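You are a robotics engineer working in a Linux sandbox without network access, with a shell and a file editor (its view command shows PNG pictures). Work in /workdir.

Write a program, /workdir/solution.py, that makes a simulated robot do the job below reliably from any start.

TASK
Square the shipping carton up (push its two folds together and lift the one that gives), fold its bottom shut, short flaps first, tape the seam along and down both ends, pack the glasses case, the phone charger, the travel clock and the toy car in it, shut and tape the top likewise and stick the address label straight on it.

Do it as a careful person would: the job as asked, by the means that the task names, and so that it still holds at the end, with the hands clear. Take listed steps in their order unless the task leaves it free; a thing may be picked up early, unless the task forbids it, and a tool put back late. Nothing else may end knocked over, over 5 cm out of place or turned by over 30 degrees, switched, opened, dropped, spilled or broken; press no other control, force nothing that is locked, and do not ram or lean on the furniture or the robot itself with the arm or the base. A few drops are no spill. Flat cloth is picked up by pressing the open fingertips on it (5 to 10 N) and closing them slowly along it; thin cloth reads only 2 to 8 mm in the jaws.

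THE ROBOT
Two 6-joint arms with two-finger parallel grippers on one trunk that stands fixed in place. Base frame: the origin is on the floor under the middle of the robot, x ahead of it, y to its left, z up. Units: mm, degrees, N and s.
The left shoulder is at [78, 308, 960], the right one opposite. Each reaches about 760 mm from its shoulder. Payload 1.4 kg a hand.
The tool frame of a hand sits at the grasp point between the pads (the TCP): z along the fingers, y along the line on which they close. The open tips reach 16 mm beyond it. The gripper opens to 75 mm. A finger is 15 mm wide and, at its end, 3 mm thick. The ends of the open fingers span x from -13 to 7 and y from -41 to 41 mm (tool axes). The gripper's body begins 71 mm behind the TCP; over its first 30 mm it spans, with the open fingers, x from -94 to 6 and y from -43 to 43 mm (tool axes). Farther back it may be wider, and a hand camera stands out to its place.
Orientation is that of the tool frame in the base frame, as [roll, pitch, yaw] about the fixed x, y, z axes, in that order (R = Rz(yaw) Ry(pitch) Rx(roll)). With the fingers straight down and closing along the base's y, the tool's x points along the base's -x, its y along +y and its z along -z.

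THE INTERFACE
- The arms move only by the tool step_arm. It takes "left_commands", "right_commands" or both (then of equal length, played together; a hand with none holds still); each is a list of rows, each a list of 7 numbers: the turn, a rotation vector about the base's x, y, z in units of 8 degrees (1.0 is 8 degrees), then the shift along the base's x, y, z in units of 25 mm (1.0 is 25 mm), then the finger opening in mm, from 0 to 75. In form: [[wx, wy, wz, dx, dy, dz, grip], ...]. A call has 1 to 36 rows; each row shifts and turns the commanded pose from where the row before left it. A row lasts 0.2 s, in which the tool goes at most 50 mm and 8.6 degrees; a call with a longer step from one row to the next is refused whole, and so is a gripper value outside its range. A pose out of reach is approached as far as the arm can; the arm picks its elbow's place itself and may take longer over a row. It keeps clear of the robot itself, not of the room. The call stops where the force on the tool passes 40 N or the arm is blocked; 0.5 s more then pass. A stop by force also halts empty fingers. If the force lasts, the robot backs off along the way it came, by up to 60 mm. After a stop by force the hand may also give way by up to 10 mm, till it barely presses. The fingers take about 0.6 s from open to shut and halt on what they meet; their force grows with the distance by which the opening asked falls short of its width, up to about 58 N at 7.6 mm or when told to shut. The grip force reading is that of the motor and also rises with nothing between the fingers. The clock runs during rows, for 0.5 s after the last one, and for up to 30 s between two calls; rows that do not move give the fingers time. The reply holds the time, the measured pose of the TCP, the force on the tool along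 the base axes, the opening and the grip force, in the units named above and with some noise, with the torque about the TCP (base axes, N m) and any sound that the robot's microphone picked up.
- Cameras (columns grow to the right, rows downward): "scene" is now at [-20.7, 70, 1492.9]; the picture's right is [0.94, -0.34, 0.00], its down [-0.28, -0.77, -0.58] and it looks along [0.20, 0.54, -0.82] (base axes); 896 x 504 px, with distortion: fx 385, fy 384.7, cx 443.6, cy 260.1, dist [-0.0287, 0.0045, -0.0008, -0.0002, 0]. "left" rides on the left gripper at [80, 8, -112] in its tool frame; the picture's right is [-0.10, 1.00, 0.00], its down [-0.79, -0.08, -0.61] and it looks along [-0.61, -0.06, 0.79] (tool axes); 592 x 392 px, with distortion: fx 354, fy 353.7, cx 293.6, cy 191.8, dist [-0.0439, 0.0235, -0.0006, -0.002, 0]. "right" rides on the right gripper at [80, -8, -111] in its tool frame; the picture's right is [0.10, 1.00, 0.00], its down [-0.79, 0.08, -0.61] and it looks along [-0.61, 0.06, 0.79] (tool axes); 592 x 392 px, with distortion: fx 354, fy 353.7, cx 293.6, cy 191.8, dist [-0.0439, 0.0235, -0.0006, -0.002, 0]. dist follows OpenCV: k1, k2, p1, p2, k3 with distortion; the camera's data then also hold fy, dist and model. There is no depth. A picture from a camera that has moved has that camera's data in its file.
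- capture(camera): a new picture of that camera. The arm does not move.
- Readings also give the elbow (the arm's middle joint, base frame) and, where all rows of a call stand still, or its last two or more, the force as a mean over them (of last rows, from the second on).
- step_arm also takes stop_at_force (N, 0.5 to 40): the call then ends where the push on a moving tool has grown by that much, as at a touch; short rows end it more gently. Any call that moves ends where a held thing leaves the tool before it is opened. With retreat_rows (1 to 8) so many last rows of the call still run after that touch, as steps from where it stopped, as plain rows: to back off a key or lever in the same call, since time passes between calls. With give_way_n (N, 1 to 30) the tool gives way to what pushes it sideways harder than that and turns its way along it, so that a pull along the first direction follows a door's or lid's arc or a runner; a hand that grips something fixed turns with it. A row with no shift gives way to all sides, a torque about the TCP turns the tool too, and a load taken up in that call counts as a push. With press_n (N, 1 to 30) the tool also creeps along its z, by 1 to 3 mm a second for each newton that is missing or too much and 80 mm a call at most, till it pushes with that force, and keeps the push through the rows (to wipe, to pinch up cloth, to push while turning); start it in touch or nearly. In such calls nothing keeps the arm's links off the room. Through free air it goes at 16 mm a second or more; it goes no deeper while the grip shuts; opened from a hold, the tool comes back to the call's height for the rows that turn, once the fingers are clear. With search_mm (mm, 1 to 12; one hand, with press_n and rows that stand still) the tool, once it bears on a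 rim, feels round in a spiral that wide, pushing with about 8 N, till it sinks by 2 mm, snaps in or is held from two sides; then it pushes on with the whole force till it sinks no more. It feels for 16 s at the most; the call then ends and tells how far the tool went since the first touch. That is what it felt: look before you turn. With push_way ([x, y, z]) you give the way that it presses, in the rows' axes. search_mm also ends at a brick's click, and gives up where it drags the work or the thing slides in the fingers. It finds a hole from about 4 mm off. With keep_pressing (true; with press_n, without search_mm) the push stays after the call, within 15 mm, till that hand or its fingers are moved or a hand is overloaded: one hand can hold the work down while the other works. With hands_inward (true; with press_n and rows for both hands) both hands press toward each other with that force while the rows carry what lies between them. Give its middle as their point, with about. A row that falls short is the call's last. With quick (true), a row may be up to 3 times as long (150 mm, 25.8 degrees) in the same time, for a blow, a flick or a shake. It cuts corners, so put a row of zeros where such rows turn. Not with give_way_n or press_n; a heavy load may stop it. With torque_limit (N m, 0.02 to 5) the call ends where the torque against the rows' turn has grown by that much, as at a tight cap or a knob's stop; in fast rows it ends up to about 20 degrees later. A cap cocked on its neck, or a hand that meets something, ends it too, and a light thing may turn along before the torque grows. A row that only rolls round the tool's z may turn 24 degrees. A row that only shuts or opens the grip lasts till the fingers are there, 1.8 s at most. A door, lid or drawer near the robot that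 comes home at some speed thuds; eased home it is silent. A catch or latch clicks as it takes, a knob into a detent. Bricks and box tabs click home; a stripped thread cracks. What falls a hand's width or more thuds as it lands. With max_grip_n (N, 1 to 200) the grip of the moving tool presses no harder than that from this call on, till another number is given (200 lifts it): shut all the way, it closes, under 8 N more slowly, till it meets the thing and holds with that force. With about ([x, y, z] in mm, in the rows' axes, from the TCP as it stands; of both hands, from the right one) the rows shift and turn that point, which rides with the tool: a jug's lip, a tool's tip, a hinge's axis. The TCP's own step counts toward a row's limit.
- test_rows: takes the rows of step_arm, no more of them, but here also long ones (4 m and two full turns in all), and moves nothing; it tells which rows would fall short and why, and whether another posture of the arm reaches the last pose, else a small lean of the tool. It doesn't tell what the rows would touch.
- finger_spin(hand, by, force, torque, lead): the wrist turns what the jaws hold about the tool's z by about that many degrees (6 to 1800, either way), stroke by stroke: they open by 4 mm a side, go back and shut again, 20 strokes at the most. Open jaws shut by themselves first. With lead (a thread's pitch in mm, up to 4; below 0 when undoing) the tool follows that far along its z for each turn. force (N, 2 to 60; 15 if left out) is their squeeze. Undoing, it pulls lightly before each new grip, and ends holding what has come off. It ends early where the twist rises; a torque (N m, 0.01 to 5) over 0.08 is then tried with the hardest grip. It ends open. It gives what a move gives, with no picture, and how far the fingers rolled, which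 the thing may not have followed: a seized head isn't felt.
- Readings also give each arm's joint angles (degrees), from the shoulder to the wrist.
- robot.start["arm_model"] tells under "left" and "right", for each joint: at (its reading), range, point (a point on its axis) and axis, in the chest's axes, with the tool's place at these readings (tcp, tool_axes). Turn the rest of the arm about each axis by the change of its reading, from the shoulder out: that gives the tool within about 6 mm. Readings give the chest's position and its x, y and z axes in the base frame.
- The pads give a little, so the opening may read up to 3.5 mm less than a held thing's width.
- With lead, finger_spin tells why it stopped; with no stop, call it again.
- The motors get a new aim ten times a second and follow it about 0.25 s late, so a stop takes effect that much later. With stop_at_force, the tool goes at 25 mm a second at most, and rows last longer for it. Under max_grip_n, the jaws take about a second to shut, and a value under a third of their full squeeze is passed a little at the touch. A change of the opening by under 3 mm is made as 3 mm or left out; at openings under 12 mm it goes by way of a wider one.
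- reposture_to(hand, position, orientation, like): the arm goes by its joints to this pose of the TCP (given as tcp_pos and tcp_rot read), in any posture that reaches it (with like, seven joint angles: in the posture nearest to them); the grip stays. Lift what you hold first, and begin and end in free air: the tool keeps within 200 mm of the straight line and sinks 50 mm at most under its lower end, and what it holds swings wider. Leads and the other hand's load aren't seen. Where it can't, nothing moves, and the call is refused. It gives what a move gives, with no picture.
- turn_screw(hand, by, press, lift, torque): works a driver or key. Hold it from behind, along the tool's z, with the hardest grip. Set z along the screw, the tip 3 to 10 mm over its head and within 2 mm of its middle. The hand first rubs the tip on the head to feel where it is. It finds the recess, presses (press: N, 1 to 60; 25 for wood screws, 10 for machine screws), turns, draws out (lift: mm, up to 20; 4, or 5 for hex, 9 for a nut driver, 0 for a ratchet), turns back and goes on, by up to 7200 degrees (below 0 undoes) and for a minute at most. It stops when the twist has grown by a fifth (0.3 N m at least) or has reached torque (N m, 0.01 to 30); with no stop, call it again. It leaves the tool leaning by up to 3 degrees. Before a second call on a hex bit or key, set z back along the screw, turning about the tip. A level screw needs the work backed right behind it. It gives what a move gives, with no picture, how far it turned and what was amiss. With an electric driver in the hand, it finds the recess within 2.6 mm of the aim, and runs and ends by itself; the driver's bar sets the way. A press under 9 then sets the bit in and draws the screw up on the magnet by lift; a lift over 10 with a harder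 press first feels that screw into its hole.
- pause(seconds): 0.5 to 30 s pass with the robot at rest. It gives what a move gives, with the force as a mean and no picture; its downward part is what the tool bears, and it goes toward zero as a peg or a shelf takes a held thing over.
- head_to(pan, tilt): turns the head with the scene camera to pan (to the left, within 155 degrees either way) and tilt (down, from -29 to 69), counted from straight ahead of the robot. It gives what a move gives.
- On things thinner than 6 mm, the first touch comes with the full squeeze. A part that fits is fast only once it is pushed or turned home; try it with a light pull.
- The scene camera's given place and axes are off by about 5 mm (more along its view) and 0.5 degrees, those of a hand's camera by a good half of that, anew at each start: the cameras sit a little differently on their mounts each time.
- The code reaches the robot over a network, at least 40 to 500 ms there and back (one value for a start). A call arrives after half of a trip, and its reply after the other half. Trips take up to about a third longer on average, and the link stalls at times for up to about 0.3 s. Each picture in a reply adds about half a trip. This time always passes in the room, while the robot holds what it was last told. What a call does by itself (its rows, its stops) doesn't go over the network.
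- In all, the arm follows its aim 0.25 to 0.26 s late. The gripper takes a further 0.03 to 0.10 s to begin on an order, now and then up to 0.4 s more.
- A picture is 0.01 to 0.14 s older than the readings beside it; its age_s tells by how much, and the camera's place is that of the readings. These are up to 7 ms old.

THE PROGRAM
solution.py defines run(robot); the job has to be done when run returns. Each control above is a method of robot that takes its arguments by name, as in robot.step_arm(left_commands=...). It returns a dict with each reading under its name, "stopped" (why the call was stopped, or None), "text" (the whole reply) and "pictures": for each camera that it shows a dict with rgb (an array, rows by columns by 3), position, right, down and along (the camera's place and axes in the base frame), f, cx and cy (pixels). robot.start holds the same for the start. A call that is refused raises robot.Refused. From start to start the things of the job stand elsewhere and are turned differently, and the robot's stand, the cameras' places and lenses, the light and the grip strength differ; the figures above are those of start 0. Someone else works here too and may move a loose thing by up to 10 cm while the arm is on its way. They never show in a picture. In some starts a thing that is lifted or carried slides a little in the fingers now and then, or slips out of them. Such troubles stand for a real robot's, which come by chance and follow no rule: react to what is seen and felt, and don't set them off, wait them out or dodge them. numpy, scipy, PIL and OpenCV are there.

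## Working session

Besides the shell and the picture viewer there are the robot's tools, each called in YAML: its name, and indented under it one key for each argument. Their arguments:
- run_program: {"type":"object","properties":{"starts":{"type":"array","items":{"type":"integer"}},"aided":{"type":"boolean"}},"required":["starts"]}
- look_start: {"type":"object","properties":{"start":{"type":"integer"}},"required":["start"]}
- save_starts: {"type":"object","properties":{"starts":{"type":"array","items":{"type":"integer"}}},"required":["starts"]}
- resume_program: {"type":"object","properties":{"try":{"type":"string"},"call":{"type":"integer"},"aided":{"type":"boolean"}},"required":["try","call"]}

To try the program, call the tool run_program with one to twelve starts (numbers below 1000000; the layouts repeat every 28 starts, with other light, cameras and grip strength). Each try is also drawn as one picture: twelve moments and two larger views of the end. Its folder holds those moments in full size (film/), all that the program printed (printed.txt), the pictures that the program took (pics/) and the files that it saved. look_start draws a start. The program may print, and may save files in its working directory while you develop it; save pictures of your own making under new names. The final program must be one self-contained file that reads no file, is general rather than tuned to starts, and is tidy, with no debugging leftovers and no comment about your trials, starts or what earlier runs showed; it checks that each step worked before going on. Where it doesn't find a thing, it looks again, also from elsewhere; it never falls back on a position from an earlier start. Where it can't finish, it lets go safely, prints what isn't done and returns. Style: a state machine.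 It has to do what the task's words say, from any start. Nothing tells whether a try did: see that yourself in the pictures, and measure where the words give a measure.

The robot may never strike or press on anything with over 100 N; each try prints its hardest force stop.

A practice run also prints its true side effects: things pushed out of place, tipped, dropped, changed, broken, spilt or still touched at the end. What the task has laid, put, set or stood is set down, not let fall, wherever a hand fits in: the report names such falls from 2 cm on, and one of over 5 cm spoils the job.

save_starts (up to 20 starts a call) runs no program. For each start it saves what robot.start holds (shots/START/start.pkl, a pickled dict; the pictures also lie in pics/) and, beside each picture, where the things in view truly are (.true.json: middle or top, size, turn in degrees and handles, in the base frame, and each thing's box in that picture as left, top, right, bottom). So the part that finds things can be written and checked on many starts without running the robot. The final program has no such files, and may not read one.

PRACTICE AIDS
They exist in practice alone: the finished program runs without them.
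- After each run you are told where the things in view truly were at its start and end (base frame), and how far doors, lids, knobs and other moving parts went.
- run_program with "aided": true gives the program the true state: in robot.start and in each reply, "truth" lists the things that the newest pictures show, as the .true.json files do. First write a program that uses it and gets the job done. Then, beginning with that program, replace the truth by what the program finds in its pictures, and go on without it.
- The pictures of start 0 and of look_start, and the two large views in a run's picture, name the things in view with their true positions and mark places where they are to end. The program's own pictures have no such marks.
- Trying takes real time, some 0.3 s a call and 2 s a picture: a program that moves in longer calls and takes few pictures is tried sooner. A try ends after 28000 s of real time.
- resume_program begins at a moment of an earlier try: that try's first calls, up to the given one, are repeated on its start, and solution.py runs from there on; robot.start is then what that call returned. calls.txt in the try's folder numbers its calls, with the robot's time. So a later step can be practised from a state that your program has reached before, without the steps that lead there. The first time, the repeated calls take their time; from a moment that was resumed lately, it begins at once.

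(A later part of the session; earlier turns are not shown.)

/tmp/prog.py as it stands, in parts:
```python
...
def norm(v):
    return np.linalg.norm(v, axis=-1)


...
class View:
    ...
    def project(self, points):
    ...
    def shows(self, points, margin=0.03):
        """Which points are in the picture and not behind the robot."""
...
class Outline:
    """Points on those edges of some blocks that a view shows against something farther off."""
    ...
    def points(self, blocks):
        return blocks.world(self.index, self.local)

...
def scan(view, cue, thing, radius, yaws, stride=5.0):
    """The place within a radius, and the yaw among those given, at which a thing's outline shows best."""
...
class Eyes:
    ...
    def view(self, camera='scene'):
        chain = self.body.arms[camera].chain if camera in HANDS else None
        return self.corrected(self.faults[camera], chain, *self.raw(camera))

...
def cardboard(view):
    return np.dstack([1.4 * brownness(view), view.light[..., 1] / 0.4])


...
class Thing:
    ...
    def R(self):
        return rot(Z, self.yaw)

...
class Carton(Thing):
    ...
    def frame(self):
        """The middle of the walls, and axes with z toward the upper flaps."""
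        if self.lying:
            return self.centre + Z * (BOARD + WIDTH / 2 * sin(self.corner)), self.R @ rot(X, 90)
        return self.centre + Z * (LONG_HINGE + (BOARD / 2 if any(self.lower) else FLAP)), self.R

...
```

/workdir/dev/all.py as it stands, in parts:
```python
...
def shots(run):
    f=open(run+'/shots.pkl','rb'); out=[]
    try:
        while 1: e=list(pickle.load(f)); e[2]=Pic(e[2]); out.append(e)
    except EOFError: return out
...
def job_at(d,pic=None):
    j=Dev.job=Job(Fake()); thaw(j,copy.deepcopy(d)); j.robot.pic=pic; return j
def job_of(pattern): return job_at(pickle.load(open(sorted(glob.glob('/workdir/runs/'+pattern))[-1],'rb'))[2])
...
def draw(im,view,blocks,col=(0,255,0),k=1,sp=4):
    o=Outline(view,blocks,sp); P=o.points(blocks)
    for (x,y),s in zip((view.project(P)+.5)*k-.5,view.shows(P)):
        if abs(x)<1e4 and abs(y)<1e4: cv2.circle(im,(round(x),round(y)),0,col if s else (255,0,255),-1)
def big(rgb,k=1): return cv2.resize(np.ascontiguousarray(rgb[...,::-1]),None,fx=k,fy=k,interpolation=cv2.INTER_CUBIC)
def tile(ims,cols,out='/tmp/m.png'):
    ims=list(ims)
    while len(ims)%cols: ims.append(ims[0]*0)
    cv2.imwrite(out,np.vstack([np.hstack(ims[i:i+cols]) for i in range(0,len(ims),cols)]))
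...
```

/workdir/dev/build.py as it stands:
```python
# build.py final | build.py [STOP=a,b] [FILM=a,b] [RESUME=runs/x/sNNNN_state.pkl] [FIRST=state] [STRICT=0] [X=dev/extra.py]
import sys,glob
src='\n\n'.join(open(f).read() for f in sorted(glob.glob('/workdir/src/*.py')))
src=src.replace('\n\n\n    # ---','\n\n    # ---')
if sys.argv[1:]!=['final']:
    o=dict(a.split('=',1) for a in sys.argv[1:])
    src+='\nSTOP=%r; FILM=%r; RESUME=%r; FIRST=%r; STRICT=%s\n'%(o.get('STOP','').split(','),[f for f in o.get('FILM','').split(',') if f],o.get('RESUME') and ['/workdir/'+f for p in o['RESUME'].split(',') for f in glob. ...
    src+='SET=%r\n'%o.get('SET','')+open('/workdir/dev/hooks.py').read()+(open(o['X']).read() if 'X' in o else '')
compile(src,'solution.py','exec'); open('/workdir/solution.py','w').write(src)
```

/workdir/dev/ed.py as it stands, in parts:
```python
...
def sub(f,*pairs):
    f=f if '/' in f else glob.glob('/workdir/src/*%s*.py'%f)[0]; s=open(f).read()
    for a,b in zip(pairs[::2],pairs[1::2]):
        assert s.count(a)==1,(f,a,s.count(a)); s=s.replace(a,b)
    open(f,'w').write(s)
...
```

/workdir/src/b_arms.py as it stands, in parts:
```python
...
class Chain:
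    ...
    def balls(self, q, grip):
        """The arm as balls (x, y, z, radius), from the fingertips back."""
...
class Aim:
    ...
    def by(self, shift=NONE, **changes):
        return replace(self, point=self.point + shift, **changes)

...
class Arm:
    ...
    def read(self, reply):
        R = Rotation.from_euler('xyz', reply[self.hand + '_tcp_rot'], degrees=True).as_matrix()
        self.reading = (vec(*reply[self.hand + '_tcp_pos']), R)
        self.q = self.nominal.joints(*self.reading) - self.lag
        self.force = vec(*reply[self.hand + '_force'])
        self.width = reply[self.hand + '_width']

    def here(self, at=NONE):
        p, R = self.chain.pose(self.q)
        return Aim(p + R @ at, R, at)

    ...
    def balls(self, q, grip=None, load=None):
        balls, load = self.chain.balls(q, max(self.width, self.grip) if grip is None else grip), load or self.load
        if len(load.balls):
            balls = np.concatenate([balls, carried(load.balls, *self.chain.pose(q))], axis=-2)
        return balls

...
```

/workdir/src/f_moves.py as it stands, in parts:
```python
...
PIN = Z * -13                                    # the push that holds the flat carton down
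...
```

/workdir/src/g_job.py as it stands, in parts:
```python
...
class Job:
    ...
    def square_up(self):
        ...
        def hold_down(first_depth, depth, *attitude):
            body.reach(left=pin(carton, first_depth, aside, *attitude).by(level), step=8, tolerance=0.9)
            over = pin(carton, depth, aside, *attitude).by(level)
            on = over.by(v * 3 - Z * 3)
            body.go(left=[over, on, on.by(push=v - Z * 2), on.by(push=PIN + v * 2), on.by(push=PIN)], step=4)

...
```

```bash
cd /workdir && grep -v "restate\|reco \|back \|perf\|plan l 25/2" runs/102_start78/log.txt | cut -c1-140 | head -50
```

```text
resumed 89 square_up 0.8
== square_up 89 t 0 cpu 0.5
  seen 99 (455 -196 -84.8) L c2 [0 0 0 0] -> (460 -193 -85.8) L c2 [0 0 0 0] 0.94 err [ 5.  3. -0.] 0.2 
  seen 99 (465 -168 -87.6) L c2 [0 0 0 0] -> (460 -193 -85.8) L c2 [0 0 0 0] 0.93 err [ 5.  3. -0.] 0.2 
  seen 106 (451 -198 -83.8) L c2 [0 0 0 0] -> (457 -195 -84.8) L c2 [0 0 0 0] 0.95 err [ 6.  3. -0.] 0.2 
  seen 106 (460 -193 -85.8) L c2 [0 0 0 0] -> (457 -195 -84.8) L c2 [0 0 0 0] 0.95 err [ 6.  3. -0.] 0.2 
  plan l 12/8 [-2 36 -8] r 22/21 [ 18 -10  44   6  13]
110 feel l -1,1,2 p4 w0  C=445,-123,742/-85/0
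  feel [0.  0.  1.4]
111 squa l 0,1,-5 p0 w0 r -1,0,1 p0 w75  C=445,-123,742/-85/0
112 hold l 1,0,1 p0 w0  C=445,-123,742/-85/0
117 hold l -5,-1,-3 p13 w0  C=449,-124,742/-86/0
118 swin r 1,-3,0 p4 w75 rw=21 C=449,-124,742/-86/0
119 swin r 2,-2,2 p1 w75  C=449,-124,742/-86/0
120 squa r 0,4,2 p0 w75  C=449,-124,742/-86/0
121 squa l -3,3,-2 p0 w0  C=449,-124,742/-86/0
122 hold l 0,1,-3 p0 w0  C=449,-124,742/-86/0
127 hold l -6,-2,-3 p13 w0  C=456,-126,742/-87/0
128 swin r 2,-5,1 p4 w75 rw=33 C=456,-125,742/-87/0
130 swin r 1,-7,34 p3 w75 rw=135 C=457,-120,742/-87/0
132 squa r -1,0,1 p0 w75 rw=86 C=457,-120,742/-87/0
133 squa l -1,3,-9 p0 w0 rw=86 C=457,-120,742/-87/0
  seen 136 (452 -136 -84.8) L c78 [0 0 0 0] -> (461 -121 -86.4) L c85 [0 0 0 0] 0.82 err [ 4.  5. -0.] 0.6 
  seen 136 (457 -195 -84.8) L c2 [0 0 0 0] -> (466 -188 -85.9) L c2 [0 0 0 0] 0.38 err [ 4.  7. -0.] 1.1 
== stop tip_over 136 305.8
```

```bash
cd /workdir && python3 - <<'E'
exec(open('/workdir/dev/ed.py').read())
sub('g_job',", on.by(push=PIN)], step=4)","], step=4)")
E
python3 dev/build.py STRICT=3 RESUME='100_start78/s0089*' STOP=tip_over SET='job.setbacks=1'; sed -n '/== take_label/,$p' runs/100_start87/log.txt | grep -v "restate\|reco \|back " | sed 's/ tape.*address/ /' | cut -c1-330 | head -30
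```

```text
== take_label 611 t 1550.4 cpu 647.9
  plan r 25/23 [  7   3 292 232]
  found 615 label 0.85 [-0.9 -1.4] -0
  plan r 18/17 [33 10  0] l 20/18 [ 22 -39 198]
619 take r 3,-2,3 p0 w40  C=633,38,792/-57/90
622 set_ r 0,1,8 p0 w0  C=633,38,792/-57/90 label=600,-231,820/-74/5
623 take r 0,1,2 p0 w0  C=633,38,792/-57/90 label=581,-239,897/-74/25
  >> 624 right hand out of reach, approached as far as the arm can: row 23 (row 23: the arm would meet the other arm; short by 11.0 mm and 1.0 degrees)
SETBACK the arm was stopped (out of reach) ['take_label', 'approach', 'travel', 'follow', 'go']
== recover 624 t 1581.8 cpu 649.3
  seen 631 (566 -2 -56.8) S c90 [90 90 90 90] -> (567 -2 -56.8) S c90 [90 90 90 90] 0.97 err [-2.  2.  1.] 0.2 
== stick_label 631 t 1592.2 cpu 649.8
  plan r 18/18 [33 10  0] l 20/18 [ 22 -41 199]
SETBACK the carton has been moved ['stick_label', 'make_sure_of']
== recover 634 t 1597.8 cpu 650.2
  seen 641 (567 -2 -56.8) S c90 [90 90 90 90] -> (566 -2 -56.8) S c90 [90 90 90 90] 0.96 err [-2.  2.  1.] 0.2 
== stick_label 641 t 1607.0 cpu 650.7
  plan r 18/18 [33 10  0] l 20/19 [ 21 -35 199]
SETBACK the carton has been moved ['stick_label', 'make_sure_of']
== recover 647 t 1615.0 cpu 651.1
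  seen 654 (566 -2 -56.8) S c90 [90 90 90 90] -> (566 -2 -56.8) S c90 [90 90 90 90] 0.95 err [-2.  3.  1.] 0.2 
== stick_label 654 t 1624.3 cpu 651.6
  plan r 18/18 [33 10  0] l 20/19 [ 21 -35 199]
SETBACK the carton has been moved ['stick_label', 'make_sure_of']
== recover 658 t 1630.7 cpu 652.0
  seen 665 (566 -2 -56.8) S c90 [90 90 90 90] -> (566 -2 -56.8) S c90 [90 90 90 90] 0.95 err [-2.  2.  1.] 0.2 
== stick_label 665 t 1639.7 cpu 652.5
  plan r 18/18 [33 10  0] l 20/19 [ 21 -35 199]
SETBACK the carton has been moved ['stick_label', 'make_sure_of']
== recover 669 t 1646.1 cpu 652.9
```

resume_program:
  try: "100_start78"
  call: 89
  aided: true

```text
start 78: the program ran to its end; ended at 323 s after 55 calls; force stops 0; side effects: none; picture: runs/103_start78/film.png
truly, at the start (base frame, mm): shipping carton middle [383.0, -57.0, 742.0], turned -102.0 degrees; glasses case middle [277.0, -572.0, 762.0], turned -120.0 degrees; shipping carton inside top [339.0, -48.0, 818.0], turned -102.0 degrees; phone charger middle [241.0, -458.0, 758.0], turned -126.0 degrees; travel clock middle [198.0, -520.0, 772.0], turned -117.0 degrees; toy car middle [157.0, -586.0, 763.0], turned -119.0 degrees; address label middle [447.0, -522.0, 815.0], turned -99.0 degrees; shipping carton left bottom flap middle [307.0, -6.0, 748.0], turned to 0.0 degrees (shut 90.0, open 0.0); shipping carton front bottom flap middle [296.0, -39.0, 742.0], turned to 0.0 degrees (shut 90.0, open 0.0); lost property tray middle [238.0, -547.0, 747.0], turned -122.0 degrees; shipping carton left wall middle [390.0, -23.0, 748.0], turned to 2.0 degrees (shut 90.0, open 0.0); shipping carton back bottom flap middle [266.0, -186.0, 751.0], turned to 0.0 degrees (shut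 90.0, open 0.0); shipping carton back wall middle [353.0, -204.0, 751.0], turned to 178.0 degrees (shut 90.0, open 0.0); shipping carton right bottom flap middle [262.0, -221.0, 744.0], turned to -0.0 degrees (shut 90.0, open 0.0); shipping carton left top flap middle [473.0, -40.0, 748.0], turned to 0.0 degrees (shut 90.0, open 0.0); shipping carton front top flap middle [470.0, -75.0, 742.0], turned to 0.0 degrees (shut 90.0, open 0.0)
truly, at the end (base frame, mm): shipping carton middle [457.0, -119.0, 742.0], turned -85.0 degrees; glasses case middle [277.0, -572.0, 762.0], turned -120.0 degrees; phone charger middle [241.0, -458.0, 758.0], turned -126.0 degrees; travel clock middle [198.0, -520.0, 772.0], turned -117.0 degrees; toy car middle [157.0, -586.0, 763.0], turned -119.0 degrees; address label middle [447.0, -522.0, 815.0], turned -99.0 degrees
truly, parts that move: shipping carton left bottom flap turns from 90 (shut) to 0 (open) degrees: 0 at the start, 0 to 0.2 on the way, 0.2 at the end; shipping carton front bottom flap turns from 90 (shut) to 0 (open) degrees: 0 at the start, 0 to 0.3 on the way, -0 at the end; shipping carton left wall turns from 90 (shut) to 0 (open) degrees: 2 at the start, 2 to 135 on the way, 85.7 at the end; shipping carton back bottom flap turns from 90 (shut) to 0 (open) degrees: 0 at the start, 0 to 0.6 on the way, 0.6 at the end; shipping carton back wall turns from 90 (shut) to 0 (open) degrees: 178 at the start, 45 to 178 on the way, 94.3 at the end; shipping carton right bottom flap turns from 90 (shut) to 0 (open) degrees: -0 at the start, -0 to -0 on the way, -0 at the end; shipping carton left top flap turns from 90 (shut) to 0 (open) degrees: 0 at the start, 0 to 0 on the way, 0 at the end; shipping carton front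 top flap turns from 90 (shut) to 0 (open) degrees: 0 at the start, -0.9 to 0.3 on the way, 0 at the end
```

```bash
cd /workdir && grep "hold\|swin" runs/103_start78/log.txt | cut -c1-140 | head -50
```

```text
120 hold l 1,-2,-2 p0 w0 
125 hold l 1,0,-3 p13 w0 
126 swin r 4,-2,-3 p4 w75 
127 swin r 0,0,2 p1 w75 
130 hold l 2,0,2 p0 w0 
135 hold l -2,-2,-3 p13 w0 
136 swin r 4,0,-1 p4 w75 
138 swin r 3,-7,31 p3 w75 
```

```bash
cd /workdir && cat > /tmp/t.py <<'E'
exec(open('/workdir/dev/all.py').read())
j=job_of('100_start87/s0624*'); L,R=j.body.left,j.body.right; print(L.q,R.q,L.here().point,R.here().point)
a,b=L.nominal.balls(L.q,L.width),R.nominal.balls(R.q,R.width); D=norm(a[:,None,:3]-b[:,:3])-a[:,3:]-b[:,3]
for k in np.argsort(D,axis=None)[:8]: i,m=np.unravel_index(k,D.shape); print(i,m,D[i,m].round(),a[i],b[m])
ims=[]
for run in sorted(glob.glob('runs/100_*')+glob.glob('runs/095_*')):
  out=[]
  for e in shots(run):
    if 'make_sure_of' in e[5] and e[1]=='scene' and 'take_gun' not in e[5] and e[0]>55:
        j=job_at(e[3],e[2]); v=j.eyes.view(); c=j.things['carton']; cue=cardboard(v); (h,_),(w,f)=(scan(v,cue,c,r,[c.yaw],6) for r in (6,108))
        sh=v.shows(Outline(v,c.blocks,7).points(c.blocks)).mean()
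        if w>h+.02: out.append('%d %s %.2f %.2f sh%.2f %s;'%(e[0],e[6][:6],h,w,sh,(f.centre-c.centre)[:2].round().astype(int)))
        if w-h>.13: im=big(e[2]['rgb'],2); draw(im,v,c.blocks,k=2,sp=1); draw(im,v,f.blocks,(0,255,255),k=2,sp=1); x,y=(v.project(c.frame[0])*2).astype(int); ims.append(np.pad(im,((200,200),(200,200),(0,0)))[y+40:y+360,x:x+400])
  print(run[5:],*out)
tile(ims[:3],3)
E
python3 /tmp/t.py; grep -h "would meet\|out of reach" runs/100_*/log.txt | grep ">>" | cut -c1-220
```

```text
[  8.3  21.8 100.2  58.1 112.6 -84.9] [ 56.   60.1  56.2  30.8 161.  -33.8] [421.4 352.3 916. ] [485.4  39.5 925.9]
26 30 5.0 [ 413.6  246.8 1055.5   36. ] [ 389.6  189.1 1010.    36. ]
25 30 11.0 [ 416.   263.9 1014.    32. ] [ 389.6  189.1 1010.    36. ]
22 30 20.0 [390.5 250.2 966.8  19. ] [ 389.6  189.1 1010.    36. ]
23 30 23.0 [416.5 248.5 967.6  19. ] [ 389.6  189.1 1010.    36. ]
24 30 34.0 [442.4 246.9 968.4  19. ] [ 389.6  189.1 1010.    36. ]
30 30 38.0 [ 478.1  238.7 1052.2   36. ] [ 389.6  189.1 1010.    36. ]
19 30 41.0 [392.  279.7 979.   19. ] [ 389.6  189.1 1010.    36. ]
20 30 43.0 [418.  278.  979.9  19. ] [ 389.6  189.1 1010.    36. ]
095_start65
095_start66
095_start67
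095_start68
095_start69
095_start70
095_start71
095_start72 98 tip_ov 0.52 0.55 sh0.41 [102  30];
095_start73
095_start74
095_start75 440 fold_s 0.61 0.67 sh0.68 [ 96 -18];
095_start76 821 take_l 0.41 0.51 sh0.36 [108  24];
100_start77 63 square 0.30 0.33 sh0.21 [-66   6];
100_start78
100_start79 773 stick_ 0.54 0.65 sh0.46 [-108  108]; 797 smooth 0.55 0.61 sh0.43 [-108   84];
100_start80 69 square 0.40 0.45 sh0.30 [  18 -102];
100_start81 945 tape 0.68 0.78 sh0.75 [-18   0]; 967 tape 0.61 0.68 sh0.68 [ -6 -18];
100_start82 624 tape 0.73 0.79 sh0.80 [-12  -6];
100_start83 628 stick_ 0.43 0.61 sh0.72 [-12  24];
100_start85 730 stick_ 0.59 0.66 sh0.49 [66  0];
100_start86
100_start87 554 tape 0.57 0.61 sh0.44 [24 18]; 634 stick_ 0.33 0.55 sh0.20 [84 -6]; 647 stick_ 0.37 0.56 sh0.21 [84 -6]; 658 stick_ 0.32 0.56 sh0.20 [84 -6]; 669 stick_ 0.32 0.56 sh0.20 [84 -6]; 681 stick_ 0.38 0.56 sh0.21 [84 -6];
100_start88 68 square 0.40 0.45 sh0.30 [-108  -42];
100_start89
  >> 620 left hand out of reach, approached as far as the arm can: row 4 (row 4: joint 4 at its end (1 is at the shoulder); short by 9.0 mm and 2.0 degrees)
  >> 624 right hand out of reach, approached as far as the arm can: row 23 (row 23: the arm would meet the other arm; short by 11.0 mm and 1.0 degrees)
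```

View /tmp/m.png

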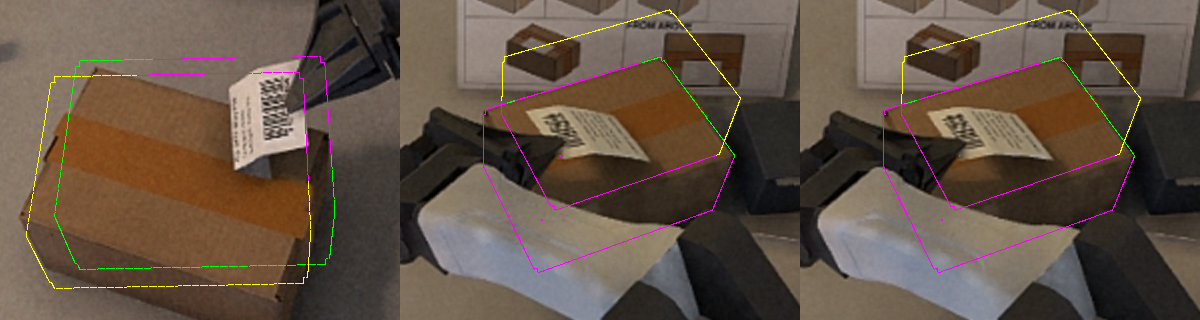

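```bash
cd /workdir && ls && wc -l src/*.py && cat src/g_job.py
```

```text
dev
pics
runs
settle.txt
shots
solution.py
src
src_074
src_079
src_091
src_093
src_095
src_100
start0
   183 src/a_maths.py
   450 src/b_arms.py
    93 src/c_plan.py
   273 src/d_sight.py
   308 src/e_things.py
   405 src/f_moves.py
   586 src/g_job.py
     3 src/z_run.py
  2301 total
# ---------------------------------------------------------------- the job

PATIENCE = 6                                     # setbacks in a row, after which the job is given up


class Job:
    """The state machine. Each state looks, acts, checks what came of it and returns the next state."""

    def __init__(self, robot):
        self.robot = robot
        self.body = Body(robot)
        self.eyes = Eyes(robot, self.body)
        self.things = {}                         # what is on the table, by name
        self.intended = None                     # the carton as the step under way is to leave it
        self.gun_home = None                     # where the tape gun belongs
        self.fallen = set()                      # what has slipped from a hand and lies where it fell
        self.strips = 0                          # of tape; a seam takes two
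        self.packed = []
        self.label_hold = None                   # the label as it lay, and the hand's stance on it
        self.gun_back = self.labelled = self.smoothed = False
        self.setbacks = self.in_a_row = 0

    def run(self):
        state = self.next_state()
        while state and self.in_a_row < PATIENCE and self.setbacks < 5 * PATIENCE:
            state = self.go_through(state)
        if state:
            self.give_up()

    def go_through(self, state):
        self.body.left.adrift = self.body.right.adrift = True
        try:
            state()
        except (Setback, self.robot.Refused) as setback:
            print(f'{state.__name__}: {setback}')
            self.in_a_row, self.setbacks = self.in_a_row + 1, self.setbacks + 1
            return self.recover
        if state != self.recover:
            self.in_a_row = 0
        return self.next_state()

    @property
    def least_room(self):
        """What the hands make do with; less when a step has failed before."""
        return max(0, SCANT - 3 * self.in_a_row)

    @property
    def restless(self):
        """Whether a step has failed so often that it is better tried at another spot."""
        return self.in_a_row in (2, 4)

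    def next_state(self):
        """The first step that is not done yet."""
        if not self.things:
            return self.look_round
        carton = self.things['carton']
        due = ((self.calibrate, not self.eyes.calibrated),
               (self.square_up, carton.lying and carton.corner < 45),
               (self.tip_over, carton.lying or (self.strips == 2 and not any(carton.lower))),
               (self.pack, self.strips == 2 and len(self.packed) < len(GOODS)),
               (self.fold_short_flaps, min(carton.upper[::2]) < 50),
               (self.fold_long_flaps, min(carton.upper[1::2]) < 33),
               (self.tape, self.strips < 4),
               (self.tidy_gun, not self.gun_back),
               (self.take_label, not self.label_hold),
               (self.stick_label, not self.labelled),
               (self.smooth_label, not self.smoothed))
        return next((state for state, is_due in due if is_due), None)

    def not_done(self):
        carton = self.things.get('carton')
        steps = (('squaring the carton up', not carton or carton.corner < 45),
                 ('shutting and taping its bottom', self.strips < 2),
                 *((f'packing the {name}', name not in self.packed) for name in GOODS),
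                 ('shutting and taping its top', self.strips < 4),
                 ('putting the tape gun back', self.strips and not self.gun_back),
                 ('sticking the label on', not self.smoothed))
        return [step for step, is_open in steps if is_open]

    def obstacles(self, *spared):
        return sum((thing.bulk for name, thing in self.things.items() if name not in spared), TRUNK)

    def room(self, ways, *spared):
        return least(plan(self.body, self.obstacles('carton', *spared), ways))

    def plan(self, ways, *spared):
        chosen = plan(self.body, self.obstacles('carton', *spared), ways)
        if least(chosen) < self.least_room:
            raise Setback('the hands have no room')
        return chosen

    def gaps_round(self, carton, places):
        """At each place (x, y, yaw), how far the carton keeps from other things and its middle part from the edge."""
        table, obstacles = self.things['table'], self.obstacles('carton') + self.gun_home.bulk
        outline = np.unique((replace(carton, centre=NONE, yaw=0).blocks.balls(45) / 5).round() * 5, axis=0)
        for place in places:
            balls = carried(outline, on_table(place), rot(Z, place[2]))
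            yield min(obstacles.gaps(balls).min(), inside_edge(table, 0.55 * on_table(place) + 0.45 * balls[:, :3]))

    def best_spot(self, carton, steps, *spared):
        """Where the carton leaves the hands most room for the first of some steps.

        If possible, that holds when it stands a little askew, and for the other steps too.
        """
        obstacles, rng, rated = self.obstacles('carton', *spared), np.random.default_rng(self.setbacks), []
        wishes = [(steps[0], 4), (steps[0], -4), *((ways_at, 0) for ways_at in steps[1:])]

        def merit(ways_at, place, enough):
            return rough_merit(self.body, obstacles, ways_at(carton.at(place)), enough)

        def cost(place):
            way = norm((place - carton.place) / (60, 60, 25))
            return way + 3 * bool(way) + 20 * self.restless * max(0, 1 - way)

        def rate(places, count):
            free = itertools.islice(((gap, place) for gap, place in zip(self.gaps_round(carton, places), places)
                                     if gap > SCANT or (place == carton.place).all()), count)
            hopes = [(merit(steps[0], place, np.clip(gap + 6, ENOUGH, 20)) - cost(place), place) for gap, place in free]
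            for value, place in sorted(hopes, key=lambda hope: -hope[0]):
                for ways_at, turn in wishes:
                    hopeless = len(rated) > 2 and value < rated[0][0]
                    value -= 0.3 * (28 if hopeless else min(28, 16 - merit(ways_at, place + Z * turn, 16)))
                rated.append((value, place))
                rated.sort(key=lambda spot: -spot[0])

        rate([carton.place, *rng.uniform((340, -200, -140), (620, 280, 10), (5000, 3))], 90)
        for spread in (40, 25, 15, 8):
            centres = rng.choice([place for _, place in rated[:spread // 8]], 200)
            rate(rng.normal(centres, (spread, spread, spread / 3)), 14)
        return carton.at(rated[0][1])

    def approach(self, **aims):
        for hand, aim in aims.items():
            self.body.arms[hand].grip = aim.grip
        self.body.travel(self.obstacles(), **aims)
        self.body.settle(*aims, tolerance=2)

    def make_sure_of(self, name, camera='scene'):
        if has_moved(self.eyes.view(camera), self.things[name]):
            raise Setback(f'the {name} has been moved')

    def put_back(self, hand):
        """Set what a hand holds down where it belongs."""
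        arm = self.body.arms[hand]
        above, grasp = arm.load.way_back
        self.approach(**{hand: above.by(grip=0)})
        self.body.go(step=6, **{hand: grasp.by(grip=0)})
        self.things[arm.load.thing.name] = arm.load.thing
        self.fallen.discard(arm.load.thing.name)
        arm.let_go()
        self.body.go(step=10, **{hand: [grasp.by(grip=0)] * 3 + [grasp, above]})

    def begin(self, ways):
        """Plan a step and bring the hands to its beginning; tell the rest of their paths."""
        paths = {hand: choice.aims for hand, choice in self.plan(ways).items()}
        self.approach(**{hand: path[0] for hand, path in paths.items()})
        return {hand: path[1:] for hand, path in paths.items()}

    def perform(self, ways, intended, lead=None):
        """Do something to the carton, and see what has become of it."""
        paths = self.begin(ways)
        self.make_sure_of('carton')
        self.intended = intended
        (lead or partial(self.body.go, step=8, turn=4))(**paths)
        return self.find_carton()

    def find_carton(self):
        """Look at the carton: where it is meant to be and where it was, ever more widely, at last from a hand."""
        guesses = [guess for guess in (self.intended, self.things['carton']) if guess]
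        obstacles = self.obstacles('carton') + guesses[0].blocks
        for camera in ('scene', 'left'):
            lookouts = self.viewpoints(camera, guesses[0].frame[0], (400, 500), 45)[:1] if camera in HANDS else ()
            self.body.travel(obstacles, **self.parked() | {camera: self.body.left.posture(q) for q in lookouts})
            view, fits = self.eyes.view(camera), []
            for radius, turn, enough in ((36, 12, 0.7), (110, 42, 0.55), (200, 90, 0.5)):
                fits += [match_carton(view, guess, radius, turn) for guess in guesses]
                carton, share = max(fits, key=lambda fit: evidence(view, cardboard(view), fit[0].blocks))
                if share > enough:
                    self.things['carton'], self.intended = carton, None
                    return carton
        raise Setback('the carton is not to be seen')

    def parked(self, *hands):
        return {hand: self.body.arms[hand].posture(PARKED) for hand in hands or HANDS}

    def look_closely(self, name, hand):
        """Look at a thing from just above it; if it is not there, look round it, and then from farther off."""
        enough = 0.57 if name == 'gun' else 0.45
        for _ in range(4):
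            thing = self.things[name]
            self.begin(peering(hand, thing.middle, self.things['carton'], along=thing.yaw if name == 'gun' else None))
            view = self.eyes.view(hand)
            score, self.things[name] = search(view, thing, [thing.centre], 21, thing.yaw + np.arange(-30, 31, 6), 3)
            if score > enough - 0.03 * self.in_a_row and not has_moved(view, self.things[name]):
                return view
            score, self.things[name] = search(view, thing, [thing.centre], 110, range(0, 360, 10), 5)
            if score < enough + 0.05:
                self.park()
                self.things[name] = search(self.eyes.view(), thing, [thing.centre], 130, range(0, 360, 8), 4)[1]
        raise Setback(f'the {name} is not to be seen')

    def shift_carton(self, goal):
        """Take the carton to a goal, or to a place from which that is easier; tell by how much it stayed behind."""
        carton, rng = self.things['carton'], np.random.default_rng(self.setbacks)

        def is_free(begin, end):
            gaps = list(self.gaps_round(carton, np.linspace(begin, end, 9)))
            return min(gaps) >= min(gaps[0] - 2, SCANT)

        def way_left(place):
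            return norm((goal.place - place) * (1, 1, 3)) + 300 * (not is_free(place, goal.place))

        shares = rng.uniform(0, 1, (150, 1))
        places = goal.place + shares * (carton.place - goal.place + rng.normal(0, (60, 60, 10), (150, 3)))
        places = [place for place in (goal.place, *places)
                  if abs(place[2] - carton.yaw) <= 100 and is_free(carton.place, place)]
        for means, place in itertools.product((means_of_moving, towing), sorted(places, key=way_left)[::3]):
            stop = (carton if means is towing else goal).at(place)
            ways = means(carton, stop)
            if ways and self.room(ways) >= self.least_room:
                return stop.place - self.perform(ways, stop).place
        raise Setback('the hands cannot shift the carton')

    def make_room(self, steps, *spared):
        """Shift the carton, if need be, to where the hands have room for the next steps; tell where it is then."""
        def room(spot):
            return self.room(steps[0](spot), *spared)

        carton = self.things['carton']
        if room(carton) < ENOUGH or self.restless:
            goal, behind = self.best_spot(carton, steps, *spared), NONE
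            wanted = np.clip(room(goal) - 3, SCANT, ENOUGH - 1)
            for shifts in range(5):
                if (room(carton) >= wanted and shifts >= self.restless) or carton.way_to(goal) < 3:
                    break
                behind = self.shift_carton(goal.at(goal.place + np.clip(behind, (-5, -5, -2), (5, 5, 2))))
                carton = self.things['carton']
        return carton

    def park(self, *hands):
        self.body.travel(self.obstacles(), **self.parked(*hands))

    def viewpoints(self, hand, target, distances, tilt):
        """Free postures in which a hand's camera looks at a point."""
        arm, rng, postures = self.body.arms[hand], np.random.default_rng(0), []
        for _ in range(500):
            R = rot(heading(rng.uniform(0, 360)), rng.uniform(0, tilt)) @ axes(-Z, heading(rng.uniform(0, 360)))
            R = R @ axes(CLEAR_SIGHT, X).T
            postures.append(arm.joints(Aim(target, R, CAMERA_AT + CLEAR_SIGHT * rng.uniform(*distances))))
        postures = np.array(postures)
        free = self.body.clearance(self.obstacles(), **{hand: postures}).min(axis=1) > 40
        return postures[free & (joint_room(postures) > 8)]

    def look_round(self):
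        """Find all things; turn the head to either side for those that do not show clearly."""
        pan, found = self.robot.start['head pan, tilt'][0], {}
        self.park()
        for aside, tilt in ((0, 52), (-25, 45), (25, 45), (0, 64)):
            self.robot.head_to(pan=pan + aside, tilt=tilt)
            for name, match in survey(self.eyes.view()).items():
                if name not in found or found[name][0] < min(match[0], CONVINCING[name]):
                    found[name] = match
            if all(score >= CONVINCING[name] for name, (score, _) in found.items()):
                break
        self.robot.head_to(pan=pan, tilt=52)
        if found['carton'][0] < CONVINCING['carton']:
            raise Setback('the flat carton is not to be seen')
        self.things = {name: thing for name, (_, thing) in found.items()}

    def find_label(self, carton):
        """The label on the carton's top."""
        view = self.eyes.view()
        score, label = scan(view, whiteness(view), label_on(carton, 0, 0), 80, carton.yaw + np.arange(45, 136, 2), 3)
        return label if score > 0.6 else None

    def calibrate(self):
        carton, shots = self.things['carton'], [('scene', self.eyes.raw('scene'))]
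        for hand in HANDS:
            postures, chosen = self.viewpoints(hand, carton.centre, (250, 370), 45), []
            for _ in range(10):
                unlike = [norm((postures - q) * (1, 1, 1, 1, 1.5, 0.6)) for q in chosen or [postures.mean(axis=0)]]
                chosen.append(postures[np.min(unlike, axis=0).argmax()])
            for q in sorted(chosen, key=lambda q: q[5]):
< truncated lines 309-318 >
...n_home = self.things['gun']

    def square_up(self):
        ways_at = partial(squaring, table=self.things['table'], obstacles=self.obstacles('carton'))
        carton, body = self.make_room([ways_at, lambda spot: tipping(spot.opened(75))]), self.body
        (aside, lean, twist), stance = (choice.numbers for choice in self.plan(ways_at(carton)).values())
        u, v, _ = carton.R.T

        def hold_down(first_depth, depth, *attitude):
            body.reach(left=pin(carton, first_depth, aside, *attitude).by(level), step=8, tolerance=0.9)
            over = pin(carton, depth, aside, *attitude).by(level)
            on = over.by(v * 3 - Z * 3)
            body.go(left=[over, on, on.by(push=v - Z * 2), on.by(push=PIN + v * 2)], step=4)

        def swing(corners, force):
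            sliding_in = [aim.by(push=Z * -2) for aim in (beside, at_fold) if corners[0] == 0]
            body.go(step=7, right=sliding_in + [on_fold(carton, corner, force, *stance) for corner in corners])
            if sliding_in and body.right.lack() < -14:
                raise Setback('the finger has slipped off the fold')

        before, at_fold = pin(carton, -14, aside), on_fold(carton, 0, 0, *stance)
        beside = at_fold.by(u * 16)
        self.approach(left=before.by(Z * 25), right=beside.by(Z * 25))
        self.make_sure_of('carton')
        level = body.feel('left', -Z, before.by(-Z * BOARD)) + Z * 3.3
        body.go(left=before.by(level + Z * 10), right=beside.by(Z * 6), step=8)
        body.settle('right', tolerance=2)
        if carton.corner < 5:
            hold_down(-14, 5)
            swing((0, 5, 15, 22), 4)
            swing((12, 5, 0), 1)
            body.go(right=beside)
            body.go(left=body.left.aim.by(Z * 5 - v * 5, push=NONE))
        hold_down(0, lean / 4 + 2, lean, twist)
        self.intended = carton.opened(78)
        swing((0, 5, 15, 35), 4)
        swing(range(45, 151, 15), 2.5)
        body.go(step=6, right=[on_fold(carton, corner, 0, *stance).by(u * (150 - corner) * 0.4)
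                               for corner in range(150, 70, -15)])
        body.go(step=8, left=[body.left.aim.by(Z * 8, push=NONE), pin(carton, -10, aside, lean, twist).by(Z * 30)])
        if self.find_carton().corner < 45:
            raise Setback('the carton has fallen flat again')

    def tip_over(self):
        carton = self.make_room([tipping, lambda spot: (folding_short if spot.lying else tipping)(spot.tipped())])
        if self.perform(tipping(carton), replace(carton, corner=90).tipped()).lying == carton.lying:
            raise Setback('the carton has not turned over')

    def fold_short_flaps(self):
        carton = self.things['carton']
        if abs(carton.corner - 90) > 3:
            self.shift_carton(self.best_spot(replace(carton, corner=90), [truing, folding_short, folding_short]))
        carton = self.make_room([folding_short, lambda spot: folding_long(with_flaps(spot, short=89)), taping])
        if abs(carton.corner - 90) > 3:
            raise Setback('the carton is out of square')
        carton = self.perform(folding_short(carton), with_flaps(replace(carton, corner=90), short=89), self.body.insist)
        if min(carton.upper[::2]) < 50:
            raise Setback('a short flap still stands up')

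    def fold_long_flaps(self):
        carton = self.make_room([folding_long, taping])
        carton = self.perform(folding_long(carton), with_flaps(carton, short=90, long=46), self.body.insist)
        if min(carton.upper[1::2]) < 33:
            raise Setback('a long flap still stands up')

    def handy_place(self):
        """The place nearest to the gun's own from which the left hand can fetch it."""
        home, carton, obstacles = self.gun_home, self.things['carton'], self.obstacles('gun')
        changes = np.random.default_rng(0).normal(0, (1, 1, 0.5), (300, 3)) * np.linspace(0, 80, 300)[:, None]
        for spot in sorted((home.at(home.place + change) for change in changes), key=home.way_to):
            (gap, edge), (own_gap, own_edge) = ((obstacles.gaps(gun.bulk.balls()).min(),
                                                 inside_edge(self.things['table'], gun.centre[None])) for gun in (spot, home))
            if gap >= min(own_gap, SCANT) and edge >= min(own_edge, 40) and self.room(fetching(spot, carton), 'gun') >= ENOUGH:
                return spot
        raise Setback('the tape gun is out of reach')

    def slide_gun(self, goal):
        (hand, choice), = self.plan(sliding(self.things['gun'], goal, self.things['carton']), 'gun').items()
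        self.approach(**{hand: choice.aims[0]})
        self.make_sure_of('gun')
        self.body.go(step=6, turn=3, **{hand: choice.aims[1:]})
        self.things['gun'] = goal
        self.look_closely('gun', 'left')

    def look_at_gun(self):
        """Where the gun lies. If someone has given it another place, it belongs there from now on."""
        believed = self.things['gun']
        self.look_closely('gun', 'left')
        if 'gun' not in self.fallen and norm(self.things['gun'].centre - believed.centre) > 40:
            self.gun_home = self.things['gun']
        return self.things['gun']

    def take_gun(self):
        """Pick the tape gun up; tell how its handle sits in the jaws."""
        body, carton, gun, rest = self.body, self.things['carton'], self.look_at_gun(), self.handy_place()
        if self.room(fetching(gun, carton), 'gun') < self.least_room:
            self.slide_gun(rest)
        above, grasp = self.plan(fetching(self.things['gun'], carton), 'gun')['left'].aims
        way_back = self.plan(fetching(rest, carton), 'gun')['left'].aims
        self.approach(left=above)
        self.make_sure_of('gun')
        body.reach(left=grasp, step=12)
        body.set_grip(left=0)
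        if not 15 < body.left.width < 30:
            raise Setback('the hand has missed the tape gun')
        seat = handle_end(self.eyes.view('left'))
        if not 2 < seat < 11:
            raise Setback('the tape gun sits badly in the hand')
        del self.things['gun']
        body.left.take_up(replace(GUN, thing=rest, way_back=way_back))
        body.go(left=above.by(grip=0), step=8)
        return seat

    def tape(self):
        carton, body = self.make_room([taping]), self.body
        seat, sway = self.take_gun(), GUN_SWAY + (0, 0, 6, -6)[self.in_a_row % 4]
        self.make_sure_of('carton')
        self.begin(taping(carton, 0, sway))
        droop = handle_end(self.eyes.view('left')) - seat
        if not -3 < droop < 8:
            raise Setback('the tape gun has slid in the fingers')
        gun, holder = (choice.aims for choice in self.plan(taping(carton, droop, sway)).values())
        self.intended = with_flaps(carton, short=90, long=90)
        body.go(right=holder[1:5], step=6)
        body.reach(left=gun[5], step=8)
        body.go(left=gun[6:13], step=6, turn=3)
        body.settle('left', tolerance=3)
        wall = body.feel('left', carton.R[:, 0], gun[13])
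        body.go(left=[aim.by(wall) for aim in gun[13:]], right=holder[13:], step=6, turn=3)
        self.park('right')
        self.put_back('left')
        self.check_tape(carton.upper)
        self.strips += 1
        if self.strips % 2:
            self.things['carton'] = self.things['carton'].end_for_end()

    def check_tape(self, flaps_before):
        """See that the tape runs along the seam, as far as it should by now, and down the near end."""
        carton, view = with_flaps(self.find_carton(), short=90, long=90), self.eyes.view()
        along, across, _ = carton.R.T
        on_top = tape_shows(view, on_seam(carton, np.arange(-100, 101 * (self.strips % 2), 10)[:, None], 0), across)
        self.things['carton'] = carton if on_top.mean() > 0.4 else replace(carton, upper=flaps_before)
        end = on_seam(carton, -LENGTH / 2 - BOARD, np.arange(-45, -9, 5)[:, None])
        if dot(unit(end[0] - view.p), along) < 0.2:
            self.begin(peering('left', end[-1], self.things['carton'], along))
            view = self.eyes.view('left')
        if not on_top.all() or tape_shows(view, end, across).mean() < 0.8:
            raise Setback('the tape has not stuck all the way')

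    def tidy_gun(self):
        if self.look_at_gun().way_to(self.gun_home) > 30:
            self.slide_gun(self.gun_home)
        if self.things['gun'].way_to(self.gun_home) > 35:
            raise Setback('the tape gun is not in its place')
        self.gun_back = True

    def pack(self):
        body = self.body
        waiting = [name for name in GOODS if name not in self.packed]
        name = waiting[0]

        def ways_at(spot, k=0):
            others = sum((self.things[other].bulk for other in waiting[k + 1:]), self.things['tray'].bulk)
            return packing(spot, self.things[waiting[k]], others, self.packed + waiting[:k])

        def check_hold():
            if abs(body.right.width - GOODS[name].width) > 9:
                raise Setback(f'the {name} is not in the hand')

        view = self.look_closely(name, 'right')
        if name == 'charger':
            self.things[name] = max((self.things[name].moved(NONE, turn) for turn in (0, 180)), key=partial(prong_lines, view))
        carton = self.make_room([partial(ways_at, k=k) for k in range(len(waiting))], 'tray', *waiting)
        hover, pick, place, within, above = self.plan(ways_at(carton), 'tray', *waiting)['right'].aims
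        self.approach(right=hover)
        self.make_sure_of(name, 'right')
        body.reach(right=[pick.by(pick.R[:, 2] * -30), pick], step=12)
        body.set_grip(GENTLE, right=0)
        check_hold()
        good = self.things.pop(name)
        body.right.take_up(Load(0.7, place.at, pick.holding(good.bulk), good, (hover, pick)))
        body.go(right=[pick.by(Z * 30, grip=0), hover.by(grip=0)], step=10)
        check_hold()
        self.approach(right=above.by(grip=0))
        self.make_sure_of('carton')
        body.go(right=within.by(grip=0), step=10)
        for shift, lack in ((0, 11), (8, 11), (-8, 11), (0, 36 if good.toppled or self.in_a_row else 16)):
            down = place.by(carton.R[:, 0] * shift, grip=0)
            body.reach(right=down.by(Z * 42), step=10, tolerance=3)
            body.go(right=down.by(push=Z * -1.5), step=6, rest=2)
            check_hold()
            if body.right.lack() < lack:
                break
        else:
            raise Setback('the hand does not get down into the carton')
        body.right.let_go()
        self.packed.append(name)
        body.set_grip(right=body.right.width + 11)
        body.go(right=[within.by(grip=None), above.by(grip=None)], step=14)
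        self.find_carton()

    def take_label(self):
        body, label = self.body, self.things['label']
        if dot(self.things['feeder'].centre - label.centre, label.R[:, 1]) < 0:
            self.things['label'] = label = label.moved(NONE, 180)
        self.things['feeder'] = feeder_under(label)
        carton = self.make_room([partial(labelling, label=label)], 'label')
        self.look_closely('label', 'right')
        seen = self.things['label']
        self.things['label'] = label = replace(seen, yaw=label.yaw + wrap(seen.yaw - label.yaw, 180))
        self.things['feeder'] = feeder_under(label)
        choice = self.plan(labelling(carton, label), 'label')['right']
        before, hold, lifted, above, *_ = choice.aims
        self.approach(right=before)
        body.reach(right=hold, step=8)
        for back in (4, 8, 12):
            body.set_grip(right=0)
            if body.right.width < 2:
                break
            body.reach(right=[body.right.aim.by(grip=hold.grip), hold.by(label.R[:, 1] * -back)], step=4)
        else:
            raise Setback('the fingers close on the feeder')
        body.go(right=lifted, step=4)
        body.right.load = Load(balls=hold.holding(label.blocks))
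        self.label_hold = label, choice.numbers
        self.approach(right=above)
        view = self.eyes.view()
        if scan(view, whiteness(view), label, 15, [label.yaw], 3)[0] > 0.62:
            body.right.load, self.label_hold = Load(), None
            raise Setback('the label is still on the feeder')

    def stick_label(self):
        body, carton = self.body, self.things['carton']
        chosen = self.plan(labelling(carton, *self.label_hold), 'label')
        (*_, above, laid, away), (waiting, *_, press) = chosen['right'].aims, chosen['left'].aims
        self.approach(right=above)
        self.make_sure_of('carton')
        body.reach(right=above.by(Z * -25), step=6, tolerance=2)
        body.go(right=laid, step=5)
        body.right.load = Load()
        self.approach(left=waiting)
        body.go(left=[press.by(Z * 6, push=NONE), press], step=8)
        self.labelled = True
        body.go(right=[laid.by(grip=away.grip), away], step=4)
        body.go(left=waiting)

    def smooth_label(self):
        label = self.find_label(self.find_carton())
        if not label:
            self.label_hold, self.labelled = None, False
            raise Setback('the label is not on the carton')
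        carton = self.perform(smoothing(label), None)
        label = self.find_label(carton)
        if not label or abs(wrap(label.yaw - carton.yaw, 90)) > 8:
            raise Setback('the label does not lie straight on the carton')
        self.smoothed = True

    def note_fall(self, arm):
        """What has slipped from a hand lies about under it."""
        carton, (_, grasp) = self.things['carton'], arm.load.way_back
        thing = arm.load.thing.moved((arm.here().tcp - grasp.tcp) * (1, 1, 0))
        if thing.name in GOODS and (abs((thing.centre - carton.centre) @ carton.R) < (LENGTH / 2, WIDTH / 2, 1)).all():
            print(f'The {thing.name} has slipped into the carton.')
            self.packed.append(thing.name)
        else:
            self.things[thing.name] = thing
            self.fallen.add(thing.name)
        arm.let_go()

    def recover(self):
        """Get the hands free and clear, and see how things stand."""
        for hand, arm in self.body.arms.items():
            if arm.load.thing:
                self.body.move(rest=3, **{hand: arm.here()})
            if arm.load.thing and arm.width < 8:
                self.note_fall(arm)
            if not len(arm.load.balls):
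                self.body.move(**{hand: arm.here().by(grip=min(75, arm.width + 25))})
        self.body.back_off(self.obstacles())
        for hand, arm in self.body.arms.items():
            if arm.load.thing:
                self.park(OTHER[hand])
                self.put_back(hand)
        if self.things:
            self.find_carton()

    def give_up(self):
        with suppress(Setback, self.robot.Refused):
            self.recover()
        for hand, arm in self.body.arms.items():
            if arm.load.thing:
                self.body.set_down(hand)
        self.body.back_off(self.obstacles())
        print('Not done:', ', '.join(self.not_done()))
```

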